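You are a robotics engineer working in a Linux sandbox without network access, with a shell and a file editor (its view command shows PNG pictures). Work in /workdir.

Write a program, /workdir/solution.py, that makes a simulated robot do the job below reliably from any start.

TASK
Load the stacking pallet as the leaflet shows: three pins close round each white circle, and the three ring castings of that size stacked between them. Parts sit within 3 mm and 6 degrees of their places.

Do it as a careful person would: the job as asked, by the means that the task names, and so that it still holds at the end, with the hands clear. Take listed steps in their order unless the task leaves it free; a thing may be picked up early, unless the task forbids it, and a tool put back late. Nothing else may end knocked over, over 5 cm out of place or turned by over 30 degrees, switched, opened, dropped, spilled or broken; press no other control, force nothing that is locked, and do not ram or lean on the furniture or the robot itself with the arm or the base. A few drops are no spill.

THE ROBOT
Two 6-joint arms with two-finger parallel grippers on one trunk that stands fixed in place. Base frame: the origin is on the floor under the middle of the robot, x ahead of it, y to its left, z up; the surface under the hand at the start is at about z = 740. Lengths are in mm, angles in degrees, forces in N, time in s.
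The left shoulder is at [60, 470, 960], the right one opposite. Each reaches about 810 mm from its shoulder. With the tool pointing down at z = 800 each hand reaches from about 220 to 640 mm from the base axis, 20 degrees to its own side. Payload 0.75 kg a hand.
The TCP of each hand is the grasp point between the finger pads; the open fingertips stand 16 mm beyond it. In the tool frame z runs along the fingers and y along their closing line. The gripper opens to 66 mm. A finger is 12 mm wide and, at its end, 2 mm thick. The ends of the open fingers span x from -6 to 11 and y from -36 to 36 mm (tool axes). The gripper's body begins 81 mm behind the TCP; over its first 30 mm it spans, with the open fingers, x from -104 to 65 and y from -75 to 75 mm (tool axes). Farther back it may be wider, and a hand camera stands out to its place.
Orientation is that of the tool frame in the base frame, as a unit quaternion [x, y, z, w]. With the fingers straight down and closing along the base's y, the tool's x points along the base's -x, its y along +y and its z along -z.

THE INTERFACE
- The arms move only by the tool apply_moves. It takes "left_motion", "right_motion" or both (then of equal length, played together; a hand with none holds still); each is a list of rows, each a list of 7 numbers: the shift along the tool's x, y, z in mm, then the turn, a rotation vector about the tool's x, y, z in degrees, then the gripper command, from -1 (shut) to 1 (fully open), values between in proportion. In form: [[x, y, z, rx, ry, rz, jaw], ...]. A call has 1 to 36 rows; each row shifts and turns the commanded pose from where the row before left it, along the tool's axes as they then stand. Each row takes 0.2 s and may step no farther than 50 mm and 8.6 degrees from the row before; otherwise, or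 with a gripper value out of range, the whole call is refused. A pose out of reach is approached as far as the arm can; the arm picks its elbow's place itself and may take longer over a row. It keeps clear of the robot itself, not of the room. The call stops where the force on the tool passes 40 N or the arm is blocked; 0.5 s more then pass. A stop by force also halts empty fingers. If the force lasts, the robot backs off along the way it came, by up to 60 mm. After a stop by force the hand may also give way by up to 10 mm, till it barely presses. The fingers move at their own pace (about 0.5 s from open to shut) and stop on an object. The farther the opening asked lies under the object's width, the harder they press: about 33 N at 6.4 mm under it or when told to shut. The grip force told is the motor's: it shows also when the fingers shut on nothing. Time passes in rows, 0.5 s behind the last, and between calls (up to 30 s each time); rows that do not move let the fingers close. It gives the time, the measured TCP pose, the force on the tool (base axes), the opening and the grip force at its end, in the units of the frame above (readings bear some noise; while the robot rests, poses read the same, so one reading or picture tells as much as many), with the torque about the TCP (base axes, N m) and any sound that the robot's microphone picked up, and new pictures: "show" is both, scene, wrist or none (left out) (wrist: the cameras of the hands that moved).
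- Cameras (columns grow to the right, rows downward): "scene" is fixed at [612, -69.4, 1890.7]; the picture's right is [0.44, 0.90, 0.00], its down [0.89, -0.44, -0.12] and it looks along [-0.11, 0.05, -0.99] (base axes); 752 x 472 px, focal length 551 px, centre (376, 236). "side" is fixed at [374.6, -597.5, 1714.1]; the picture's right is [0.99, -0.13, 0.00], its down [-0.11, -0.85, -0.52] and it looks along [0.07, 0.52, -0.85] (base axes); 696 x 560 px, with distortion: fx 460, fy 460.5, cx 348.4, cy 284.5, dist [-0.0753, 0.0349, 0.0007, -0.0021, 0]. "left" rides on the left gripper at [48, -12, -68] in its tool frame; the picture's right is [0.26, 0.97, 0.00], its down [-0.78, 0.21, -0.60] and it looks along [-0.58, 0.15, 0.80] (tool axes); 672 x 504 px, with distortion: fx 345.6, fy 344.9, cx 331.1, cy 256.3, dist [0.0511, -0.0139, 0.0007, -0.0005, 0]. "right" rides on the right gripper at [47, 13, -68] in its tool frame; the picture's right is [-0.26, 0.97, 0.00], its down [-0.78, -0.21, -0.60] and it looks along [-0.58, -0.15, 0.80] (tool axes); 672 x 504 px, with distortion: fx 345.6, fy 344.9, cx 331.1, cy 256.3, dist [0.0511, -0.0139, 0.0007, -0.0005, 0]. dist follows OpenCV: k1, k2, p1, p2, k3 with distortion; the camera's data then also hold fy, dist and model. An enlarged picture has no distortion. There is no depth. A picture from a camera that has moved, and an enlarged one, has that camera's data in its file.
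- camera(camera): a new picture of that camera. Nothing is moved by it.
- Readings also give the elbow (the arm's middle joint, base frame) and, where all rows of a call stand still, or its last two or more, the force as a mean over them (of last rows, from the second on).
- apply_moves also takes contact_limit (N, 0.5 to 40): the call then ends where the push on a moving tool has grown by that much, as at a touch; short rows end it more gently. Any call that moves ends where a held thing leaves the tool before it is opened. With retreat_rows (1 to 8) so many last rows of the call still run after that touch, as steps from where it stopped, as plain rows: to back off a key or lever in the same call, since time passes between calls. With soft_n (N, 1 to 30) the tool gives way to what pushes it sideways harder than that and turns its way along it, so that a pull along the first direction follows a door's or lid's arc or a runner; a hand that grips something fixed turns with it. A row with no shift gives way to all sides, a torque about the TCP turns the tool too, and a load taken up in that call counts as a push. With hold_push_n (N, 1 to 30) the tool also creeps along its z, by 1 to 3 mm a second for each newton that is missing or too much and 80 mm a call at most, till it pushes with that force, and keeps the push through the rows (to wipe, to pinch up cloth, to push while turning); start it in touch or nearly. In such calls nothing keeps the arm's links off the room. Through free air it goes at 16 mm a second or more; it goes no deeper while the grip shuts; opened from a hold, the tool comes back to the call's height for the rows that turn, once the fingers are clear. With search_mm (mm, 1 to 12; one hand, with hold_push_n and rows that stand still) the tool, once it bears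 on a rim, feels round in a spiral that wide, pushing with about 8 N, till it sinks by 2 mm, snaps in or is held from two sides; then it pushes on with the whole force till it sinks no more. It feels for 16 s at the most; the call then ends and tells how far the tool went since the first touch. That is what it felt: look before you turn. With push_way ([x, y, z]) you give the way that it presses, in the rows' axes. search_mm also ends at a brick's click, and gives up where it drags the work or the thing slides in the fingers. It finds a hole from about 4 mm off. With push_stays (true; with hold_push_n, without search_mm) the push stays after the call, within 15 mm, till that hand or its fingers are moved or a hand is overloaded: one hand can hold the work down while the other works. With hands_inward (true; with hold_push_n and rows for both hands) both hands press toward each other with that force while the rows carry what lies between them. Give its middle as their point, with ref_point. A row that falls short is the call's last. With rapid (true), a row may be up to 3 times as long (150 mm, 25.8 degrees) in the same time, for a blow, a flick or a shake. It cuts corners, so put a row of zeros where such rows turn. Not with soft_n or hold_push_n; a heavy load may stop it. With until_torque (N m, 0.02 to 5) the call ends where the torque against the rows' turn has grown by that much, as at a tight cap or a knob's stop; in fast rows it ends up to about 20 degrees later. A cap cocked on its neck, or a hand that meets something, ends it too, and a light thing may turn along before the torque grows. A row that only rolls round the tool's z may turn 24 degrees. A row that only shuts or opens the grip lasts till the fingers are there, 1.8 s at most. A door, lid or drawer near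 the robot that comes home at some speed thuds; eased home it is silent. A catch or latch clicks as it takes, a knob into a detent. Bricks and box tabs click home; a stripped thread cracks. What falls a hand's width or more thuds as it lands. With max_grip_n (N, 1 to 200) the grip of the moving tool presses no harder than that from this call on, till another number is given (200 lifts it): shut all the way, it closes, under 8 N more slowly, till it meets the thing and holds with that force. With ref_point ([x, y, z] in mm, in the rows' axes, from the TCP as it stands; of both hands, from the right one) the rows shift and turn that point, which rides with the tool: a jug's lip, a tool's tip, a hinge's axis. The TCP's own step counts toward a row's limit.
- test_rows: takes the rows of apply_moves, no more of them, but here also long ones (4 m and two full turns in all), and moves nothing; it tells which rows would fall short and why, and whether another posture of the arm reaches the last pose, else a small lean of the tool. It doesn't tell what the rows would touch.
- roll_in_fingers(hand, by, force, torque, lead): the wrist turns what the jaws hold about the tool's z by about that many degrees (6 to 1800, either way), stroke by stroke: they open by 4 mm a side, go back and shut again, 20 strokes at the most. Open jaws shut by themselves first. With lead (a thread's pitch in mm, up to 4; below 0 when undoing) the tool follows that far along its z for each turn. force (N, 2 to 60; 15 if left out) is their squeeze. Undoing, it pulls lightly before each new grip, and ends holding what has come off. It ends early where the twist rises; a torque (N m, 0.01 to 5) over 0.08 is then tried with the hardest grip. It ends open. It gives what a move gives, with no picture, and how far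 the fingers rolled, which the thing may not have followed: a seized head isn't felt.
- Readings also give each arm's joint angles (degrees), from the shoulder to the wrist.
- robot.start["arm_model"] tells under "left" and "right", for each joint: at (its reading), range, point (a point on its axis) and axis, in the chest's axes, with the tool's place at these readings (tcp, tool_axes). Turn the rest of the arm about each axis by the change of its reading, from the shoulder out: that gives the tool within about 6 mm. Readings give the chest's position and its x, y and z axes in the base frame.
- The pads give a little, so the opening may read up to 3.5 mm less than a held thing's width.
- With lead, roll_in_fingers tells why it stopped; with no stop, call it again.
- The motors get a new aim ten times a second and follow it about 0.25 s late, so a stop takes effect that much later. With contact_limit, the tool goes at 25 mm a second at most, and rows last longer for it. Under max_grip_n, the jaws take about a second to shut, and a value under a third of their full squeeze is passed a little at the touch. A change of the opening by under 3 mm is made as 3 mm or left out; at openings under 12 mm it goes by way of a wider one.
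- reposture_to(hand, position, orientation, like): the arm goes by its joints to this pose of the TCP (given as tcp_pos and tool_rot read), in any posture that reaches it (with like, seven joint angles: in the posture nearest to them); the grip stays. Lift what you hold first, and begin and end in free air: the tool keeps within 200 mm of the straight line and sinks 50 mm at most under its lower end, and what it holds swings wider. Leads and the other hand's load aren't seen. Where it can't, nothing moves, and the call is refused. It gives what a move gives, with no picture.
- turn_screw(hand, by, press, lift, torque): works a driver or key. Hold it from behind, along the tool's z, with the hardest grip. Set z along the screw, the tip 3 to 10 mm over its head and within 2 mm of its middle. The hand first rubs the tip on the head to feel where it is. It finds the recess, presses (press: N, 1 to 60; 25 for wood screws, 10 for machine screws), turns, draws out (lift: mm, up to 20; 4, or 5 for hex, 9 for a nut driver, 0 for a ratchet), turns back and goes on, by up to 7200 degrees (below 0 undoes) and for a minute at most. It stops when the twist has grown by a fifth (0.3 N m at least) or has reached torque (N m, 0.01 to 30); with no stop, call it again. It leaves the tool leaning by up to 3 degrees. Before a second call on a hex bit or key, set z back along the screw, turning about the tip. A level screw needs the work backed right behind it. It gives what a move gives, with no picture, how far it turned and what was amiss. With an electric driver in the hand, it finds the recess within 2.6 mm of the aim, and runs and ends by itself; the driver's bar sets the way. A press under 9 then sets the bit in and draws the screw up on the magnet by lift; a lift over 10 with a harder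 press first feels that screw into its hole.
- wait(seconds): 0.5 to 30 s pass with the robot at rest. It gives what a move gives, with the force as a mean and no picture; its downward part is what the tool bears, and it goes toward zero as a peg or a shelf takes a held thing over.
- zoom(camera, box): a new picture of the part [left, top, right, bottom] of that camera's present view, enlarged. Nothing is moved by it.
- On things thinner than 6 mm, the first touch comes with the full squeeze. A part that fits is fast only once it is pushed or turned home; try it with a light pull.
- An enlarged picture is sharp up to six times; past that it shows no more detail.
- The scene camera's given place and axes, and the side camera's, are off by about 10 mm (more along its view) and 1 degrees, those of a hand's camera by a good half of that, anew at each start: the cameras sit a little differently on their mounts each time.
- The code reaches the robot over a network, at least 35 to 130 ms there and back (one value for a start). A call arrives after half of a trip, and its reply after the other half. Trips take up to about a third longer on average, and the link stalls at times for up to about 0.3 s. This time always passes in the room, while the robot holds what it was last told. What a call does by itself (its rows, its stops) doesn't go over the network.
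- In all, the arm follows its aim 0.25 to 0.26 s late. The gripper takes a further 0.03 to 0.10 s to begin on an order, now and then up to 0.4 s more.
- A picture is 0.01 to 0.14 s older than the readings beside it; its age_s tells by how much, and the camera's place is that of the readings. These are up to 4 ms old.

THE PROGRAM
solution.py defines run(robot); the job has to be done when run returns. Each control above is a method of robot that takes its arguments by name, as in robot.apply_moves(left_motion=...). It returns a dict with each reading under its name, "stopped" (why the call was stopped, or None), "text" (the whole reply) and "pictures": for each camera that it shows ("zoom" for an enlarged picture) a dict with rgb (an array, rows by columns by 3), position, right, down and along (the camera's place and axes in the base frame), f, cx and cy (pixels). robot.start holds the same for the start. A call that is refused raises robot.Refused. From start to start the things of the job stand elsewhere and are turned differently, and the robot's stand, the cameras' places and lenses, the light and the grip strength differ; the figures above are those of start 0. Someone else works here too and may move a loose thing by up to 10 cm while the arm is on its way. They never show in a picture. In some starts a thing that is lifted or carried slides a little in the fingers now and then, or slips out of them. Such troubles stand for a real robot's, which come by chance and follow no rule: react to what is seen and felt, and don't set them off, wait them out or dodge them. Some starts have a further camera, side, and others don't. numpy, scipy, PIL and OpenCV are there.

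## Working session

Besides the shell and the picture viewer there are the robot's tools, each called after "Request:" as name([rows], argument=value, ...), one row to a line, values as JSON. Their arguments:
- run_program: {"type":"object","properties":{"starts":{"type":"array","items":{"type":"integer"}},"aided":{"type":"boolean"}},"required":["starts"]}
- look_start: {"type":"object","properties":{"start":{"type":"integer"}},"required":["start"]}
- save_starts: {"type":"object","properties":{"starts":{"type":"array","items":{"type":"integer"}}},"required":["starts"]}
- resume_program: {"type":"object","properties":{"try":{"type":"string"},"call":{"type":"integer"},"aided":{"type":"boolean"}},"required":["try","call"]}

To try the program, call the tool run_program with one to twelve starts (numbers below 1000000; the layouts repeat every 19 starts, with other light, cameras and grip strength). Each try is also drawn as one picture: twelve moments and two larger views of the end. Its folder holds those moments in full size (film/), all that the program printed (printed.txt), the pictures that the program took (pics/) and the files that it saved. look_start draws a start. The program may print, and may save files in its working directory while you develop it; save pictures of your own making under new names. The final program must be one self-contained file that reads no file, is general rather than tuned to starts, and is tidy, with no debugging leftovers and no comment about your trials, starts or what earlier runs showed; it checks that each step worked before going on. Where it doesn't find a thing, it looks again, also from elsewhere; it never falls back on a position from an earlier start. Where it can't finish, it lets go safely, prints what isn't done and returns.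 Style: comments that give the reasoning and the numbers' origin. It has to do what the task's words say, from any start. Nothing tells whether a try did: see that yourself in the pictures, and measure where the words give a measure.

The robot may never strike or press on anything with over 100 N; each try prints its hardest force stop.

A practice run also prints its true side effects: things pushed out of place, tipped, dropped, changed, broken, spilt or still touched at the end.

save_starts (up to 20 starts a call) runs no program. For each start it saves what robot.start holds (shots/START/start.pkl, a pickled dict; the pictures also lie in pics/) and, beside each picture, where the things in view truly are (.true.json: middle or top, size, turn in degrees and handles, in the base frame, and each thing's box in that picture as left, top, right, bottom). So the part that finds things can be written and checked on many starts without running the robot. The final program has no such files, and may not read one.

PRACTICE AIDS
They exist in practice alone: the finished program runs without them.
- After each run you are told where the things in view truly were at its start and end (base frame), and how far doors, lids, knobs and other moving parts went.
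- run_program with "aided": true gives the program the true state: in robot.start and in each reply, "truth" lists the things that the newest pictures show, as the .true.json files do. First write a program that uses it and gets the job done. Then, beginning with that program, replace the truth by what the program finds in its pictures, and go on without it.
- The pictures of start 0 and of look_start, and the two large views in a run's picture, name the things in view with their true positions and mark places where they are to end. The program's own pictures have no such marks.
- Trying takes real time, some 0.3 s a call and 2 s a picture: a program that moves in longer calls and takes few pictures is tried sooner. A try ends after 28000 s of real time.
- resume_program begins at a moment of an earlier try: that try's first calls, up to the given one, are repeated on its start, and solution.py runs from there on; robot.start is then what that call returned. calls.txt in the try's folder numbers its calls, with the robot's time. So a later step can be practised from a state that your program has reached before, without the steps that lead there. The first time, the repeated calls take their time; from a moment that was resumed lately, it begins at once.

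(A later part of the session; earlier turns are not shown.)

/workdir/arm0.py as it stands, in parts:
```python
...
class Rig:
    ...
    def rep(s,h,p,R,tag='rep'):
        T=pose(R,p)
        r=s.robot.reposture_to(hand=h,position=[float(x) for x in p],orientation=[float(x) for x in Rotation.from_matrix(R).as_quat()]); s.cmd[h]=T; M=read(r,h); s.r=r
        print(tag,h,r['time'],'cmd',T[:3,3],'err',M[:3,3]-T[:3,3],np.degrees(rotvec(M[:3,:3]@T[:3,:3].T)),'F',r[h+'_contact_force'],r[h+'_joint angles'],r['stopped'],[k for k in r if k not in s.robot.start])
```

```bash
cd /workdir; df -h . | tail -1; cat > vis.py <<'EOF'
import cv2
import numpy as np
from scipy.spatial.transform import Rotation

# ----------------------------------------------------------------------------
# Geometry. Lengths are mm, poses are 4 x 4 matrices.
# ----------------------------------------------------------------------------

X, Y, Z = np.eye(3)


def rot(vector):
    return cv2.Rodrigues(np.asarray(vector, float))[0]


def rotvec(matrix):
    return Rotation.from_matrix(matrix).as_rotvec()


def pose(R, p):
    T = np.eye(4)
    T[:3, :3], T[:3, 3] = R, p
    return T


def shift(p):
    return pose(np.eye(3), p)


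def flat_pose(x, y, z, yaw=0.0):
    return pose(rot(Z * yaw), [x, y, z])


def twist(x):
    return pose(rot(x[:3]), x[3:])


def inv(T):
    return pose(T[:3, :3].T, -T[:3, :3].T @ T[:3, 3])


def apply(T, points):
    return np.asarray(points, float) @ T[:3, :3].T + T[:3, 3]


def norm(v):
    return np.linalg.norm(v, axis=-1)


def wrap(angle):
    return (angle + np.pi) % (2 * np.pi) - np.pi


def turn_onto(a, b):
    """The smallest rotation that takes unit vector a to unit vector b."""
    axis = np.cross(a, b)
    return rot(axis / max(norm(axis), 1e-12) * np.arctan2(norm(axis), a @ b))


def around(radius, degrees):
    a = np.radians(np.asarray(degrees, float))
    return np.stack([radius * np.cos(a), radius * np.sin(a), 0 * a], -1)


# ----------------------------------------------------------------------------
# The parts' shapes, measured in enlarged pictures. Every part's frame has its
# origin in the middle of its top face, with z up.
# ----------------------------------------------------------------------------

TABLE_Z = 740.0

RING_R = (42.0, 36.0, 30.0)  # large, medium, small: circles 1, 2, 3
RING_WALL, RING_H = 12.0, 16.0

# Pallet: y runs from circle 3 to circle 1. Six holes lie round each circle; the
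# three close ones take the pins and leave a ring 1.2 mm of play.
PALLET_H = 22.0
PALLET_BOX = np.array([[-75.0, -173.0], [75.0, 186.0]])
CIRCLES = np.array([[0.0, 118.0, 0.0], [0.0, 0.0, 0.0], [0.0, -109.0, 0.0]])
PIN_HOLES = np.array([c + around(r + 8.2, [0, 120, -120]) for c, r in zip(CIRCLES, RING_R)])
SPARE_HOLES = np.array([c + around(r + 17.2, [180, 60, -60]) for c, r in zip(CIRCLES, RING_R)])
HOLES = np.concatenate([PIN_HOLES.reshape(-1, 3), SPARE_HOLES.reshape(-1, 3)])
HOLE_R = 6.15  # outer edge of the chamfer
LINE_WIDTH = 2.5  # the white circle; its outer edge is the ring's

# The block that holds the pins in a 3 x 3 grid.
BLOCK_HALF, BLOCK_H = 62.0, 22.0
BLOCK_HOLES = np.array([[x, y, 0.0] for x in (-44, 0, 44) for y in (-44, 0, 44)])

PIN_R, PIN_LENGTH, PIN_ABOVE = 7.0, 71.0, 55.0  # PIN_ABOVE: what stands out of a hole
PIN_TOP_R, PIN_CONE, SPIGOT_R = 3.6, 8.0, 5.0

# Three straight edges that outline a finger for the hand's camera: tool frame,
# with y counted from the gripping face.
FINGER_EDGES = np.array([[[8.82, 1.81, 16], [16.15, 17.26, -20]],
                         [[-0.97, 0.0, 16], [8.82, 0.0, 16]],
                         [[-13.82, 3.44, -20], [-0.97, 0.0, 16]]])


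# ----------------------------------------------------------------------------
# Pictures, and laying a part's outline over one.
# ----------------------------------------------------------------------------

class Picture:
    def __init__(self, data):
        rgb = cv2.GaussianBlur(np.asarray(data["rgb"], np.float32), (0, 0), 0.7)
        self.rgb = rgb
        # Logarithms and ratios, so that shade and exposure matter little.
        self.light = np.log(rgb.mean(2) + 10)
        self.green = np.log(rgb[..., 1] + 10) - np.log(rgb[..., 0] + 10)
        self.size = np.array(self.light.shape[::-1])
        self.f = np.array([data["f"], data.get("fy", data["f"])], float)
        self.c = np.array([data["cx"], data["cy"]], float) - 0.5
        self.dist = np.array(data.get("dist", np.zeros(5)), float)
        axes = np.column_stack([data["right"], data["down"], data["along"]])
        self.pose = pose(Rotation.from_matrix(axes).as_matrix(), data["position"])
        self.free = np.ones(self.light.shape, np.uint8)  # 0 where something is known to be in the way

    def project(self, points):
        depth = np.maximum(points[..., 2], 1e-3)
        x, y = np.clip(points[..., 0] / depth, -3, 3), np.clip(points[..., 1] / depth, -3, 3)
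        k1, k2, p1, p2 = self.dist[:4]
        r2 = np.minimum(x * x + y * y, 2.0)
        k = 1 + k1 * r2 + k2 * r2 * r2
        u = x * k + 2 * p1 * x * y + p2 * (r2 + 2 * x * x)
        v = y * k + 2 * p2 * x * y + p1 * (r2 + 2 * y * y)
        return np.where(points[..., 2:] > 1, np.stack([u, v], -1) * self.f + self.c, -999.0)

    def rays(self, pixels):
        K = np.array([[self.f[0], 0, self.c[0]], [0, self.f[1], self.c[1]], [0, 0, 1]])
        xy = cv2.undistortPoints(np.asarray(pixels, float).reshape(-1, 1, 2), K, self.dist)[:, 0]
        rays = np.column_stack([xy, np.ones(len(xy))])
        return rays / norm(rays)[:, None]

    def visible(self, pixels, margin=3):
        inside = np.all((pixels >= margin) & (pixels <= self.size - 1 - margin), axis=-1)
        at = np.clip(np.round(pixels), 0, self.size - 1).astype(int)
        return inside & (self.free[at[..., 1], at[..., 0]] > 0)

    def hide(self, points, grow=4):
        """Rule out what the hull of these points (camera frame) covers."""
        points = points[points[:, 2] > 5]
        if len(points) > 2:
            hull = cv2.convexHull(np.round(self.project(points)).astype(np.int32))
            cv2.fillConvexPoly(self.free, hull, 0)
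            cv2.polylines(self.free, [hull], True, 0, 2 * grow)

    def sample(self, image, pixels):
        pixels = pixels.astype(np.float32)
        return cv2.remap(image, pixels[..., 0], pixels[..., 1], cv2.INTER_LINEAR, borderMode=cv2.BORDER_REPLICATE)

    def plan_view(self, T, xs, ys):
        """The pixels that show a grid on the plane z = 0 of the frame T (to camera), and which are seen."""
        grid = np.stack([*np.meshgrid(xs, ys, indexing="ij"), np.zeros((len(xs), len(ys)))], -1)
        pixels = self.project(apply(T, grid))
        return pixels, self.visible(pixels, 1)


# An outline is three arrays: points, the direction out of the part at each, and the direction along the edge.

def circle_outline(centre, radius, n):
    degrees = (np.arange(n) + 0.5) * 360 / n
    return np.asarray(centre) + around(radius, degrees), around(1, degrees), around(1, degrees + 90)


def line_outline(a, b, out, n):
    a, b = np.asarray(a, float), np.asarray(b, float)
    points = a + np.outer((np.arange(n) + 1) / (n + 1), b - a)
    return points, np.tile(np.asarray(out, float), (n, 1)), np.tile((b - a) / norm(b - a), (n, 1))


def join(parts):
    return [np.concatenate(x) for x in zip(*parts)]


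def select(outline, keep):
    return [x[keep] for x in outline]


def outline_pixels(pic, T, outline):
    """Where the outline lies in the picture, its outward normals there, and the pixels per mm across it."""
    points, out, along = outline
    uv = pic.project(apply(T, points))
    t = pic.project(apply(T, points + 0.1 * along)) - uv
    normals = np.stack([t[:, 1], -t[:, 0]], 1) / np.maximum(norm(t), 1e-9)[:, None]
    per_mm = np.sum((pic.project(apply(T, points + 0.1 * out)) - uv) * normals, 1) * 10
    return uv, normals * np.where(per_mm < 0, -1, 1)[:, None], np.abs(per_mm)


def search_across(pic, T, outline, reach, response, least, weight=1.0):
    """Look up to `reach` pixels to both sides of each point for the peak of response(read, per_mm).

    read(image, d) gives the image d pixels outward of every place looked at.
    Returns the points, the pixels found, the normals and weights (0: nothing found).
    """
    uv, normals, per_mm = outline_pixels(pic, T, outline)
    if len(uv) == 0:
        return outline[0], uv, normals, np.zeros(0)
    offsets = np.arange(-reach, reach + 0.1, 0.5)

    def read(image, d):
        return pic.sample(image, uv[:, None] + normals[:, None] * (offsets + d)[..., None])

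    values = response(read, per_mm[:, None])
    values = values * pic.visible(uv[:, None] + normals[:, None] * offsets[:, None])
    k = np.clip(values.argmax(1), 1, len(offsets) - 2)
    a, b, c = (values[np.arange(len(k)), k + j] for j in (-1, 0, 1))
    at = offsets[k] + 0.5 * np.clip(0.5 * (a - c) / np.minimum(a - 2 * b + c, -1e-9), -0.5, 0.5)
    found = (b >= np.maximum(a, c)) & (b > least) & (a != 0) & (c != 0) & pic.visible(uv)
    return outline[0], uv + normals * at[:, None], normals, found * weight


def rise(image):
    """The response to an edge where the image is higher outside the part."""
    return lambda read, per_mm: read(image, 1.0) - read(image, -1.0)


def solve_pose(pic, T, matches, prior, sigma, scale, rounds=4):
    """The pose (part to camera) that lays points on their pixels, held toward `prior`.

    sigma: how far the part may be from the prior in its own frame (three angles, three lengths),
    or a 6 x 6 information matrix. Misses beyond `scale` pixels count little.
    Returns the pose and each point's miss.
    """
    points, found, normals, weight = matches
    stiffness = np.diag(1 / np.square(sigma)) if np.ndim(sigma) == 1 else sigma

    def misses(U):
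        return np.sum((pic.project(apply(U, points)) - found) * normals, 1)

    for _ in range(rounds):
        r = misses(T)
        J = np.column_stack([(misses(T @ twist(s)) - r) / s.sum() for s in np.diag([1e-4] * 3 + [1e-2] * 3)])
        w = weight / (1 + (r / scale) ** 2) ** 2
        D = inv(prior) @ T
        pull = stiffness @ np.r_[rotvec(D[:3, :3]), D[:3, 3]]
        T = T @ twist(-np.linalg.solve(J.T @ (J * w[:, None]) + stiffness, J.T @ (w * r) + pull))
    return T, misses(T)


def camera_doubt(T, angle, length):
    """As an information matrix in the part's frame: the camera may be off by this angle and length."""
    R, p = T[:3, :3], T[:3, 3]
    A = np.block([[R, np.zeros((3, 3))], [np.cross(p, R.T).T, R]])
    return A.T @ np.diag(1 / np.repeat([angle, length], 3) ** 2) @ A


def fit_outline(pic, T, search, prior, sigma, reaches):
    """Search and solve in turns with a shrinking reach. Returns the pose, and how many points lie on an edge."""
    for reach in reaches:
        matches = search(T, reach)
        T, r = solve_pose(pic, T, matches, prior, sigma, reach / 3)
    pic.last = (T, matches, r)  # DEV
    return T, int(np.sum((matches[3] > 0) & (np.abs(r) < 1.2)))


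# ----------------------------------------------------------------------------
# The fingers
# ----------------------------------------------------------------------------

def finger_outline(opening):
    lines = []
    for side in (1, -1):
        for edge, out, n in zip(FINGER_EDGES, (Y + Z, -Y, -Y), (16, 6, 16)):
            a, b = (edge + Y * opening / 2) * [1, side, 1]
            lines.append(line_outline(a, b, out * [1, side, 1], n))
    return join(lines)


def find_fingers(pic, opening, given):
    """Where the tool truly is for the hand's camera, from the black fingers' outline; and the share that fits."""
    outline = finger_outline(opening)
    normals = outline_pixels(pic, given, outline)[1]
    # The mount is off by some 4 mm, and by more along the view: search four times as far.
    grid = np.stack(np.meshgrid(np.arange(-16, 16.1), np.arange(-16, 16.1), np.arange(-26, 26.1, 2)), -1).reshape(-1, 3)
    uv = pic.project(apply(given, outline[0])[None] + grid[:, None])
    step = pic.sample(pic.light, uv + 4 * normals) - pic.sample(pic.light, uv - 4 * normals)
    score = np.clip(step, -0.2, 0.5).sum(1)
    T = shift(grid[score >= score.max() - 0.5].mean(0)) @ given
    gray = np.exp(pic.light)
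    T, hits = fit_outline(pic, T, lambda T, reach: search_across(pic, T, outline, reach, rise(gray), 8.0),
                          given, camera_doubt(given, 0.012, 10.0), (12, 6, 3))
    return T, hits / len(outline[0])


def finger_shape(opening, side, heights=(16, -20, -45)):
    """Corners of a finger's cross-sections (tool frame). It is a wedge that stops growing 61 mm from its end."""
    corners = []
    for z in heights:
        run = min(16 - z, 61) / 36
        for x in (8.8 + 7.4 * run, -1.0 - 12.9 * run):
            corners += [[x, side * (opening / 2 + y), z] for y in (3.0 * run, min(1.8 + 15.5 * run, 27))]
    return np.array(corners)


def hide_fingers(pic, eye, opening):
    for side in (1, -1):
        pic.hide(apply(eye, finger_shape(opening, side)))
        pic.hide(apply(eye, [[x, side * (opening / 2 + y), z] for x in (-25, 28) for y in (3, 28) for z in (-42, -55)]))


# ----------------------------------------------------------------------------
# The pallet
# ----------------------------------------------------------------------------

def best_placing(image, stamps):
    """Slide each stamp (odd size) over the image: (score, row, column, stamp number) of the best fit."""
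    best = (-np.inf,)
    for n, stamp in enumerate(stamps):
        score = cv2.filter2D(image, -1, stamp.astype(np.float32), borderType=cv2.BORDER_CONSTANT)
        i, j = np.unravel_index(score.argmax(), score.shape)
        best = max(best, (score[i, j], i, j, n))
    return best


def find_pallet(pic, camera):
    """The pallet's pose from a far view, by the pattern of its dark holes; None if it isn't seen."""
    step, z = 2.0, TABLE_Z + PALLET_H
    xs, ys = np.arange(230, 850, step), np.arange(-560, 560, step)
    pixels, seen = pic.plan_view(inv(camera) @ shift(Z * z), xs, ys)
    light = pic.sample(pic.light, pixels)
    filled = cv2.morphologyEx(light, cv2.MORPH_CLOSE, cv2.getStructuringElement(cv2.MORPH_ELLIPSE, (9, 9)))
    dark = np.clip(cv2.GaussianBlur(filled - light, (0, 0), 1.5), 0, 0.45) / 0.45 * seen
    n = 95  # cells: room for the hole farthest from the middle
    dark = np.pad(dark, n).astype(np.float32)
    best = (0,)
    for yaw in np.radians(np.arange(-180, 180, 1.5)):
        cells = np.round(apply(flat_pose(0, 0, 0, yaw), HOLES)[:, :2] / step).astype(int) + n
        score = sum(dark[i:i + len(xs), j:j + len(ys)] for i, j in cells)
        # Of placings that score alike, take the one amid them.
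        i, j = np.unravel_index(cv2.GaussianBlur(score, (0, 0), 1.0).argmax(), score.shape)
        best = max(best, (score[i - 1:i + 2, j - 1:j + 2].sum() / 9, xs[i], ys[j], yaw))
    return flat_pose(best[1], best[2], z, best[3]) if best[0] > 0.55 * len(HOLES) else None


def dark_spots(pic):
    """Middles and lengths (pixels) of the dark ellipses in a picture."""
    half = cv2.resize(pic.light, None, fx=0.5, fy=0.5, interpolation=cv2.INTER_AREA)
    filled = cv2.morphologyEx(half, cv2.MORPH_CLOSE, cv2.getStructuringElement(cv2.MORPH_ELLIPSE, (31, 31)))
    depth = cv2.resize(filled, tuple(pic.size)) - pic.light
    spots = []
    for level in (0.35, 0.6):
        for contour in cv2.findContours((depth > level).astype(np.uint8), cv2.RETR_LIST, cv2.CHAIN_APPROX_NONE)[0]:
            if len(contour) >= 10:
                centre, axes, _ = cv2.fitEllipse(contour)
                round_enough = cv2.contourArea(contour) > 0.85 * np.pi / 4 * axes[0] * axes[1] and axes[0] > 0.2 * axes[1]
                if round_enough and all(norm(np.subtract(centre, s[:2])) > s[2] / 2 for s in spots):
                    spots.append([*centre, axes[1]])
    return np.array(spots).reshape(-1, 3)


def match_holes(pic, prior, holes, doubt):
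    """Try each dark spot as each hole near it; return the pose that explains most spots, or None."""
    spots = dark_spots(pic)
    if len(spots) < 3:
        return None
    sigma = camera_doubt(prior, *doubt)
    best, best_score = None, 2.0
    expected = apply(prior, holes)
    rays = pic.rays(spots[:, :2])
    both_ways = np.tile(np.eye(2), (len(holes), 1))
    for hole in expected[expected[:, 2] > 20]:
        gate = 2.5 * np.hypot(doubt[0], doubt[1] / norm(hole))
        for ray in rays[rays @ hole / norm(hole) > np.cos(gate)]:
            T = pose(turn_onto(hole / norm(hole), ray), 0) @ prior
            for reach in (9.0, 6.0, 3.0):
                points = apply(T, holes)
                per_mm = pic.f[0] / np.maximum(points[:, 2], 1)
                gap = norm(pic.project(points)[:, None] - spots[:, :2]) / per_mm[:, None]
                gap[np.abs(np.log(spots[:, 2] / (2 * HOLE_R * per_mm[:, None]))) > 0.6] = np.inf
                near = gap.min(1) < reach
                if near.sum() < 3:
                    break
                matches = (np.repeat(holes, 2, 0), np.repeat(spots[gap.argmin(1), :2], 2, 0), both_ways, np.repeat(near / 2, 2))
                T, r = solve_pose(pic, T, matches, prior, sigma, 3 * reach, rounds=2)
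            else:
                D = inv(prior) @ T
                d = np.r_[rotvec(D[:3, :3]), D[:3, 3]]
                score = np.sum(near / (1 + (norm(r.reshape(-1, 2)) / per_mm) ** 2)) - 0.05 * d @ sigma @ d
                if score > best_score:
                    best, best_score = T, score
    return best


def white_line(pic):
    def response(read, per_mm):
        half = LINE_WIDTH / 2 * per_mm + 1.0
        middle = (read(pic.light, 0.0) + read(pic.light, half / 2) + read(pic.light, -half / 2)) / 3
        a, b = read(pic.light, half + 1), read(pic.light, -half - 1)
        return middle - (a + b) / 2 - 0.5 * np.maximum(np.abs(a - b) - 0.06, 0) * 2
    return response


def fit_pallet(pic, T, prior, doubt, holes, reaches=(6, 3, 2)):
    """Refine the pallet's pose (to camera) on its white circles and the rims of these holes."""
    circles = join([circle_outline(c, r - LINE_WIDTH / 2, 72) for c, r in zip(CIRCLES, RING_R)])
    rims = join([circle_outline(h, HOLE_R, 20) for h in holes])
    # The far half of a chamfer faces the camera and may be as light as the top: there the dark begins 1 mm lower and farther in.
    sight = rims[0] - inv(T)[:3, 3]
    facing = np.sum(sight * rims[1], 1) / norm(sight)
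    rims[0] = rims[0] - np.outer(facing > 0, Z) - rims[1] * (facing > 0)[:, None]
    weight = np.where(facing < -0.15, 0.5, 0.1)

    def search(T, reach):
        return join([search_across(pic, T, circles, reach, white_line(pic), 0.03),
                     search_across(pic, T, rims, reach, rise(pic.light), 0.12, weight)])

    return fit_outline(pic, T, search, prior, camera_doubt(prior, *doubt), reaches)


# ----------------------------------------------------------------------------
# Loose things on the green mat
# ----------------------------------------------------------------------------

def mat_map(pic, pixels, seen):
    """+1 where the plan view shows something other than the mat, -1 on the mat, 0 where unseen."""
    green = pic.sample(pic.green, pixels)
    # Wood and castings are about 0.4 less green than the mat under any colour cast; the mat is the greenest thing about.
    mat = np.percentile(green[seen], 85) if seen.any() else 0.0
    return (np.clip((mat - 0.2 - green) / 0.08, -1, 1) * seen).astype(np.float32)


def stamp_grid(half, step):
    line = np.arange(-int(half / step), int(half / step) + 1) * step
    return np.stack(np.meshgrid(line, line, indexing="ij"), -1)


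def block_outline(eye_point):
    """The block's edges against the mat as seen from this point: the foot of a side that shows, else its top."""
    lines = []
    for out in around(1, [0, 90, 180, 270]):
        along = np.cross(Z, out) * (BLOCK_HALF - 5)
        middle = out * BLOCK_HALF - Z * BLOCK_H * (eye_point @ out > BLOCK_HALF)
        lines.append(line_outline(middle - along, middle + along, out, 30))
    return join(lines)


def find_block(pic, camera, centre, reach, pallet):
    """The block's rough pose within `reach` of centre, as a wooden square with mat round it; and how well it fits."""
    step, z = 2.0, TABLE_Z + BLOCK_H / 2
    xs, ys = (np.arange(c - reach - 90, c + reach + 90, step) for c in centre[:2])
    pixels, seen = pic.plan_view(inv(camera) @ shift(Z * z), xs, ys)
    grid = np.stack([*np.meshgrid(xs, ys, indexing="ij"), np.full(seen.shape, z)], -1)
    seen = seen & (box_gap(apply(inv(pallet), grid)[..., :2], PALLET_BOX) > 8)
    other = mat_map(pic, pixels, seen)
    # The robot and its plate aren't green either, but they are darker than the mat.
    light = pic.sample(pic.light, pixels)
    if np.any(other < 0):
        other[(other > 0) & (light < np.median(light[other < 0]) - 0.25)] = 0
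    yaws = np.radians(np.arange(-45, 45, 2.0))
    stamps = []
    for yaw in yaws:
        d = np.abs(stamp_grid(116, step) @ rot(Z * yaw)[:2, :2]).max(-1) - BLOCK_HALF
        stamps.append(np.where(d < 0, np.where(d > -20, 1.0, 0.3), -1.0 * (d < 18)))
    score, i, j, n = best_placing(other, stamps)
    return flat_pose(xs[i], ys[j], TABLE_Z + BLOCK_H, yaws[n]), score / np.abs(stamps[n]).sum()


def box_gap(xy, box):
    return norm(np.maximum(np.maximum(box[0] - xy, xy - box[1]), 0))


def fit_block(pic, T, prior, sigma, reaches):
    def search(T, reach):
        return search_across(pic, T, block_outline(inv(T)[:3, 3]), reach, rise(pic.green), 0.06)

    return fit_outline(pic, T, search, prior, sigma, reaches)


def ring_outline(size, eye_point, n=60):
    """A ring's edges against what lies behind it, as seen from this point of its frame."""
    radius = RING_R[size]
    outer = list(circle_outline([0, 0, 0], radius, n))
    outer[0] = outer[0] - np.outer(np.sum((eye_point - outer[0]) * outer[1], 1) > 0, Z * RING_H)
    inner = list(circle_outline([0, 0, 0], radius - RING_WALL, n * 2 // 3))
    inner[1] = -inner[1]
    low = np.sum((eye_point - inner[0]) * inner[1], 1) > 0
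    inner[0] = inner[0] - np.outer(low, Z * RING_H)
    # An edge of the bore counts only where the line of sight passes the bore's other end too.
    sight = inner[0] - eye_point
    other_end = eye_point + sight * ((np.where(low, 0, -RING_H) - eye_point[2]) / sight[:, 2])[:, None]
    return join([outer, select(inner, norm(other_end[:, :2]) < radius - RING_WALL - 1)])


def fit_ring(pic, T, size, prior, sigma, reaches, image=None, least=0.06):
    """Refine a ring's pose (to camera). Also returns the share of its outline in sight that fits, and the count."""
    def search(T, reach):
        return search_across(pic, T, ring_outline(size, inv(T)[:3, 3]), reach, rise(pic.green if image is None else image), least)

    T, hits = fit_outline(pic, T, search, prior, sigma, reaches)
    in_sight = pic.visible(pic.project(apply(T, ring_outline(size, inv(T)[:3, 3])[0]))).sum()
    return T, hits / max(in_sight, 1), hits


def ring_candidates(pic, camera, xs, ys, size):
    """Places where a ring of this size may lie, the likeliest first."""
    step, radius = xs[1] - xs[0], RING_R[size]
    pixels, seen = pic.plan_view(inv(camera) @ shift(Z * (TABLE_Z + RING_H / 2)), xs, ys)
    d = norm(stamp_grid(radius + 18, step))
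    zones = [np.abs(d - radius + RING_WALL / 2) < 5, d < radius - RING_WALL - 7, np.abs(d - radius - 11) < 5]
    stamp = sum(zone * share / zone.sum() for zone, share in zip(zones, (0.5, -0.25, -0.25)))
    score = cv2.filter2D(mat_map(pic, pixels, seen), -1, stamp.astype(np.float32), borderType=cv2.BORDER_CONSTANT)
    peak = np.argwhere((score >= cv2.dilate(score, np.ones((15, 15), np.uint8))) & (score > 0.3))
    found = []
    for i, j in sorted(peak.tolist(), key=lambda ij: -score[ij[0], ij[1]]):
        if all(np.hypot(xs[i] - T[0, 3], ys[j] - T[1, 3]) > 20 for T in found):
            found.append(flat_pose(xs[i], ys[j], TABLE_Z + RING_H))
    return found


def find_rings(pic, camera):
    """All rings that lie on the mat in a far view, as (size, middle of the top face)."""
    xs, ys = np.arange(200, 950, 2.0), np.arange(-750, 750, 2.0)
    fits = []
    for size in range(3):
        for guess in ring_candidates(pic, camera, xs, ys, size):
            prior = inv(camera) @ guess
            T, share, hits = fit_ring(pic, prior, size, prior, [1e-3] * 3 + [5, 5, 0.5], (3, 2, 1.5), least=0.08)
            if share > 0.7 and hits > 45:
                fits.append((share, size, (camera @ T)[:3, 3]))
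    rings = []
    for _, size, p in sorted(fits, key=lambda fit: -fit[0]):
        if all(norm(p - q) > 40 for _, q in rings):
            rings.append((size, p))
    return rings
EOF
cat > dev.py <<'EOF'
import json,cv2,numpy as np,pickle,glob,time
from scipy.spatial.transform import Rotation
np.set_printoptions(precision=2,suppress=True,linewidth=200)
def load(path):
    p=json.load(open(path[:-4]+'.json'))
    for k in ('position','right','down','along','dist'):
        if k in p: p[k]=np.array(p[k],float)
    p['rgb']=cv2.imread(path)[:,:,::-1].copy()
    return p
def canvas(pic,s=2,gamma=0.8):
    return cv2.resize((255*(pic.rgb[:,:,::-1]/255.)**gamma).astype(np.uint8),None,fx=s,fy=s,interpolation=cv2.INTER_CUBIC)
def draw(pic,uv,col=(0,0,255),im=None,s=2):
    if im is None: im=canvas(pic,s)
    for u in np.atleast_2d(uv):
        if np.all(np.abs(u)<5000): cv2.circle(im,tuple(np.round(((u+.5)*s-.5)*8).astype(int)),8,col,-1,cv2.LINE_AA,3)
    return im
def showfit(pic,s=2,im=None):
    T,m,r=pic.last
    if im is None:
        im=canvas(pic,s)
        cv2.drawContours(im,cv2.findContours(cv2.resize(pic.free,None,fx=s,fy=s,interpolation=cv2.INTER_NEAREST),cv2.RETR_LIST,cv2.CHAIN_APPROX_SIMPLE)[0],-1,(255,128,0),1)
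    uv=pic.project(m[0]@T[:3,:3].T+T[:3,3]); good=(m[3]>0)&(np.abs(r)<1.2)
    draw(pic,uv[~good],(0,0,255),im,s); draw(pic,uv[good],(0,255,255),im,s); draw(pic,m[1][(m[3]>0)&~good],(255,0,255),im,s)
    return im
def tile(ims,cols):
    h=max(i.shape[0] for i in ims); w=max(i.shape[1] for i in ims)
    ims=[np.pad(i,((0,h-i.shape[0]),(0,w-i.shape[1]),(0,0))) for i in ims]
    while len(ims)%cols: ims.append(ims[0]*0)
    return np.vstack([np.hstack(ims[i:i+cols]) for i in range(0,len(ims),cols)])
def truth(i):
    T={}
    for f in glob.glob(f'/workdir/shots/{i}/pics/*.true.json'):
        for t in json.load(open(f))['things']: T[(t['name'],tuple(t['centre']))]=t
    return list(T.values())
EOF
cat > /tmp/a.py <<'EOF'
import sys; sys.path.insert(0,'/workdir')
from dev import *
from vis import *
ims=[]
for i in range(19):
    s=pickle.load(open(f'shots/{i}/start.pkl','rb')); t=time.time()
    pic=Picture(s['pictures']['scene']); P=find_pallet(pic,pic.pose)
    B,q=find_block(pic,pic.pose,[450,0],450,P); rings=find_rings(pic,pic.pose)
    tr=truth(i); pins=np.mean([t['centre'] for t in tr if 'pin' in t['name']],0)
    yaw=[t['yaw'] for t in tr if 'pin' in t['name']][0]
    err=[]
    for size,p in rings:
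        for tt in tr:
            if 'ring' in tt['name'] and norm(p[:2]-tt['centre'][:2])<45:
                err.append(p[:2]-tt['centre'][:2]); 
                if tt['size'][0]!=2*RING_R[size]: print('WRONG SIZE')
    err=np.array(err)
    print(i,'block',(B[:2,3]-pins[:2]).round(),round((np.degrees(rotvec(B[:3,:3])[2])-yaw+45)%90-45),round(float(q),2),''.join(sorted('LMS'[r[0]] for r in rings)),err.mean(0).round(),err.std(0).round(1),round(time.time()-t,1))
    px,seen=pic.plan_view(inv(pic.pose)@shift(Z*745),np.arange(950,200,-3.),np.arange(650,-650,-3.))
    im=(pic.sample(pic.rgb,px)*seen[...,None])[:,:,::-1].astype(np.uint8).copy()
    for size,p in rings: cv2.circle(im,(int((650-p[1])/3),int((950-p[0])/3)),int(RING_R[size]/3),[(0,0,255),(0,255,255),(255,0,0)][size],1)
    ims.append(im)
cv2.imwrite('v/a.png',tile(ims[:15],3))
EOF
python3 /tmp/a.py
```

```text
/dev/vda        252G  1.7G   80G   3% /
0 block [11. -2.] 0 0.76 MSSS [  9. -10.] [4.6 8.3] 1.2
1 block [32. -3.] 1 0.72 LLMMMSSS [30.  4.] [2.6 4. ] 1.3
2 block [ 2. 10.] -1 0.81 LLMMMSSS [12.  8.] [6.3 2.5] 1.3
3 block [ -6. -25.] 0 0.77 LLMMMSSS [ -3. -19.] [1.4 5.8] 1.3
4 block [-11.  18.] 1 0.83 LMMMSSS [-9. 20.] [2.4 0.5] 1.3
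5 block [-36.  25.] -2 0.65 LLMMMSSS [-28.  20.] [1.6 2.1] 1.2
6 block [ 8. -3.] 1 0.82 LMMMSSS [ 2. -1.] [4.7 1.1] 1.3
7 block [23. -5.] 2 0.8 LLMMMSSS [23. -0.] [1.6 2.3] 1.3
8 block [-10.   0.] 0 0.82 LLMMMSSS [-9.  0.] [0.6 0.7] 1.2
9 block [10. 13.] 2 0.83 LLMMSSS [ 6. 20.] [1.3 2. ] 1.3
10 block [ 8. -7.] -3 0.62 LLMMMSSS [7. 1.] [1.7 1.3] 1.2
11 block [ -6. -14.] 0 0.57 LLMMMSSS [ -5. -13.] [2.8 1.3] 1.3
12 block [ 13. -33.] -1 0.79 LLMMSSS [  6. -31.] [4.6 2.2] 1.4
13 block [12. -9.] 1 0.8 LMMSSS [19. -2.] [2.1 1.2] 1.3
14 block [ 39. -27.] 2 0.62 LLMMMSSS [ 37. -15.] [2.  0.7] 1.3
15 block [-14.  19.] 0 0.76 LLMMMSSS [-18.  30.] [4.  5.2] 1.2
16 block [-7. 12.] -1 0.83 LMMSSS [-3.  7.] [1.4 1.2] 1.3
17 block [ 18. -13.] 0 0.86 LMMMSSS [  7. -13.] [6.9 3.4] 1.3
18 block [13. -6.] 0 0.73 LLLMMSSS [17.  6.] [4.7 5.9] 1.2
```

View /workdir/v/a.png

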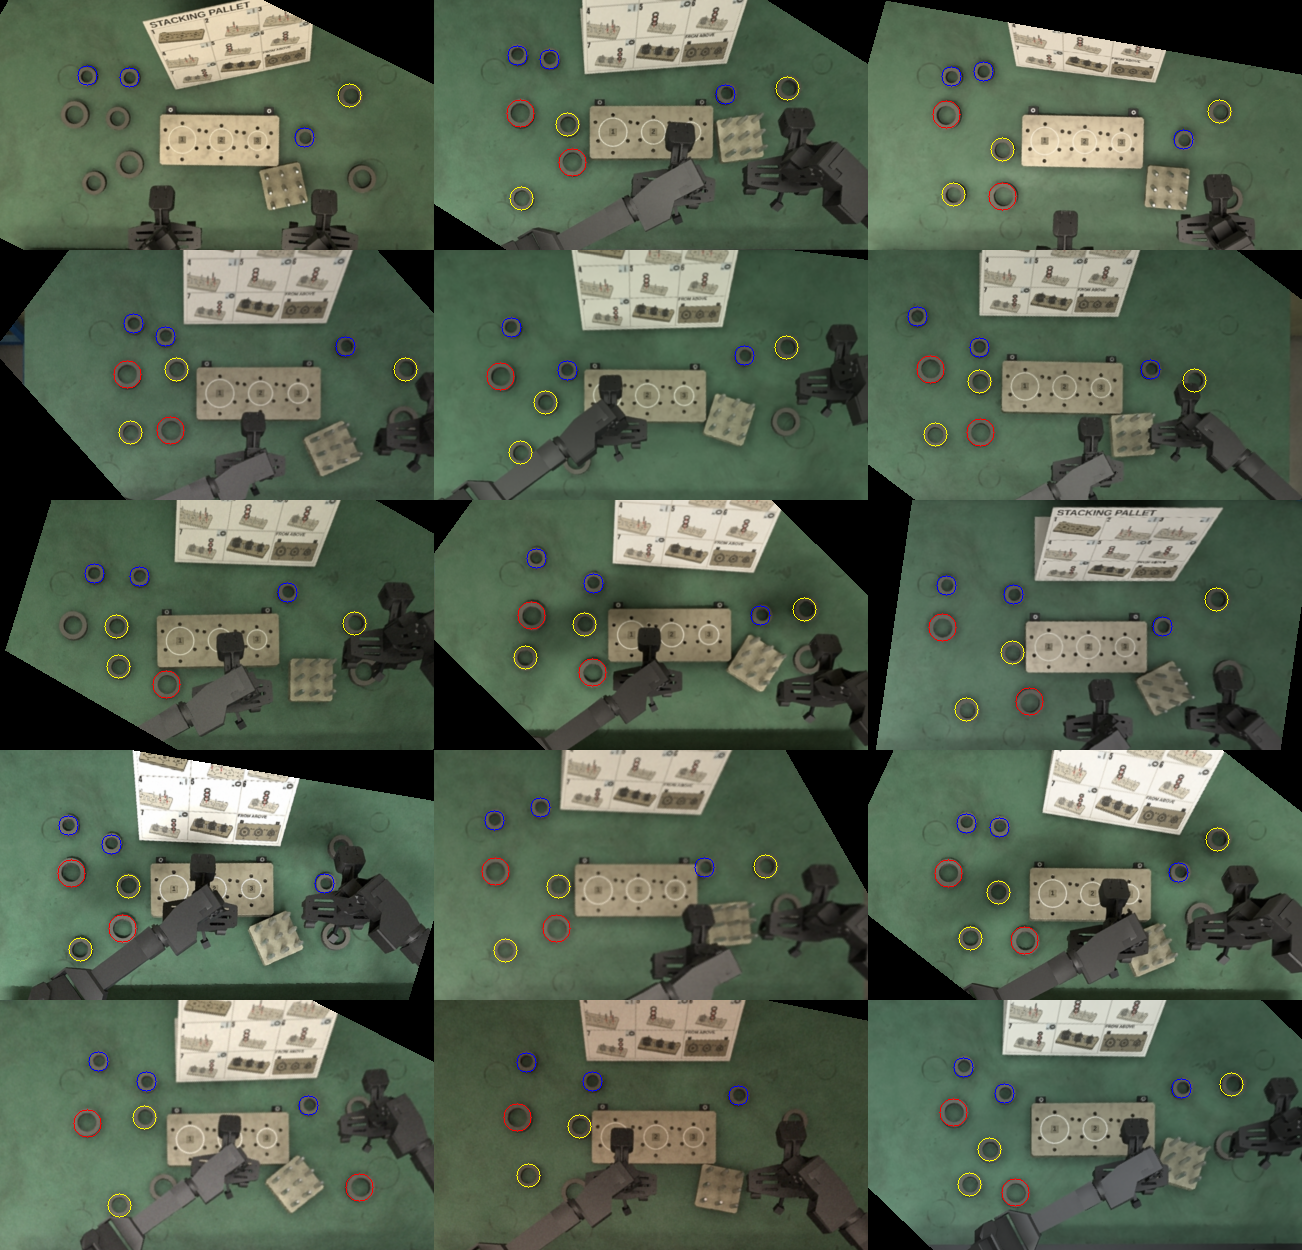

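```bash
cd /workdir; python3 - <<'EOF'
import re
s=open('vis.py').read()
a=s.index('    # Wood and castings are about 0.4'); b=s.index('def stamp_grid')
s=s[:a]+'''    # The mat is the greenest thing about, by 0.25 to 0.45; its level changes with the light, so take it from nearby.
    smooth = cv2.blur(np.where(seen, green, -1).astype(np.float32), (5, 5))
    mat = cv2.blur(cv2.dilate(smooth, np.ones((71, 71), np.uint8)), (21, 21))
    return (np.clip((mat - 0.19 - green) / 0.07, -1, 1) * seen).astype(np.float32)


'''+s[b:]
open('vis.py','w').write(s)
EOF
python3 /tmp/a.py | cut -c1-60 | awk '{printf "%s | ", $0} NR%3==0{print ""}'
cat > /tmp/b.py <<'EOF'
import sys; sys.path.insert(0,'/workdir')
from dev import *
from vis import *
def ik(T,S):
    w=T[:3,3]-T[:3,2]*199.7-S; q1=np.arctan2(w[1],w[0]); d=norm(w); L1,L2=305.9,300
    el=np.arctan2(np.hypot(w[0],w[1]),w[2])
    a=el-np.arccos((L1**2+d*d-L2**2)/(2*L1*d)); b=el+np.arccos((L2**2+d*d-L1**2)/(2*L2*d))
    R=(rot(Z*q1)@rot(Y*b)).T@T[:3,:3]
    return np.array([q1,a,b-a,np.arctan2(R[1,2],R[0,2]),np.arccos(R[2,2]),np.arctan2(R[2,1],-R[2,0])])
for st in (2,6):
  L=pickle.load(open(f'runs/006_start{st}/log.pkl','rb'))
  for h,S in (('right',[60,-470,960]),('left',[60,470,960])):
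    l=[x for x in L if x['h']==h][1:]
    q=np.array([ik(x['meas'],S) for x in l]); c=np.array([ik(x['cmd'],S) for x in l]); lag=np.degrees(c-q)[1:]; dq=np.degrees(np.diff(q,axis=0)); q=q[1:]
    F=np.column_stack([np.sin(q[:,1]),np.sin(q[:,1]+q[:,2]),np.sin(q[:,1]+q[:,2]+q[:,4])])
    o=''
    for j in range(6):
        ok=np.abs(dq[:,j])>0.25
        A=np.column_stack([np.sign(dq[:,j]),{1:F,2:F[:,1:],4:F[:,2:]}.get(j,np.ones(len(F)))])[ok]
        x=np.linalg.lstsq(A,lag[ok,j],rcond=None)[0]; o+=f'{j+1}:{x} {np.std(A@x-lag[ok,j]):.2f} '
    print(h,o)
EOF
echo; python3 /tmp/b.py
```

```text
0 block [11. -2.] 0 0.82 MSSS [  9. -10.] [4.6 8.3] 1.3 | 1 block [34. -5.] 1 0.69 LLMMMSSS [30.  4.] [2.6 4. ] 1.4 | 2 block [ 2. 10.] -1 0.89 LLMMMSSS [12.  8.] [6.3 2.5] 1.3 | 
3 block [ -6. -23.] 0 0.74 LLMMMSSS [ -3. -19.] [1.5 5.8] 1. | 4 block [-11.  18.] 1 0.83 LLMMMSSS [-9. 20.] [2.6 0.5] 1.3 | 5 block [-36.  25.] -2 0.66 LLMMMSSS [-28.  20.] [1.6 2.1] 1 | 
6 block [10. -3.] 1 0.8 LMMMSSS [ 2. -1.] [4.8 1.1] 1.3 | 7 block [23. -7.] 2 0.77 LLMMMSSS [23. -1.] [1.6 2.3] 1.3 | 8 block [-10.   0.] 2 0.83 LLMMMSSS [-9.  0.] [0.6 0.7] 1.3 | 
9 block [ 8. 13.] 2 0.82 LLMMSSS [ 6. 20.] [1.2 2. ] 1.4 | 10 block [10. -9.] -5 0.65 LLMMMSSS [7. 1.] [1.7 1.3] 1.3 | 11 block [ -6. -14.] 0 0.57 LLMMMSSS [ -5. -13.] [3.  1.2] 1 | 
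12 block [ 13. -33.] -1 0.78 LLMMSSS [  6. -31.] [4.6 2.3] 1 | 13 block [12. -9.] 1 0.8 LMMSSS [19. -2.] [2.1 1.2] 1.4 | 14 block [ 41. -29.] 0 0.6 LLMMMSSS [ 37. -15.] [2.  0.7] 1. | 
15 block [-14.  21.] 2 0.78 LLMMMSSS [-18.  30.] [4.  5.2] 1 | 16 block [-5. 12.] -1 0.85 LMMSSS [-3.  7.] [1.4 1.2] 1.3 | 17 block [ 18. -13.] 0 0.87 LMMMSSS [  8. -12.] [6.7 2.9] 1. | 
18 block [13. -8.] 0 0.7 LLLMMSSS [17.  6.] [4.7 5.9] 1.3 | 
right 1:[ 0.2  -0.07] 0.14 2:[ 0.84 -1.43 -0.01 -0.45] 0.20 3:[ 0.67 -0.83  0.33] 0.31 4:[0.06 0.09] 0.12 5:[ 0.19 -0.04] 0.29 6:[ 0.2  -0.06] 0.28 
left 1:[ 0.18 -0.  ] 0.12 2:[ 0.81 -1.2  -0.32 -0.02] 0.12 3:[ 0.48 -0.54 -0.55] 0.21 4:[ 0.06 -0.04] 0.16 5:[0.12 0.1 ] 0.21 6:[0.29 0.12] 0.25 
right 1:[0.16 0.03] 0.21 2:[ 0.91 -1.81  0.11  0.38] 0.15 3:[ 0.55 -0.39 -1.04] 0.36 4:[0.1  0.09] 0.18 5:[ 0.06 -0.25] 0.38 6:[ 0.25 -0.07] 0.30 
left 1:[0.24 0.05] 0.11 2:[ 0.83 -1.32 -0.15 -0.19] 0.13 3:[ 0.54 -0.76  0.01] 0.34 4:[ 0.05 -0.13] 0.25 5:[ 0.14 -0.01] 0.28 6:[0.3  0.17] 0.28 
```

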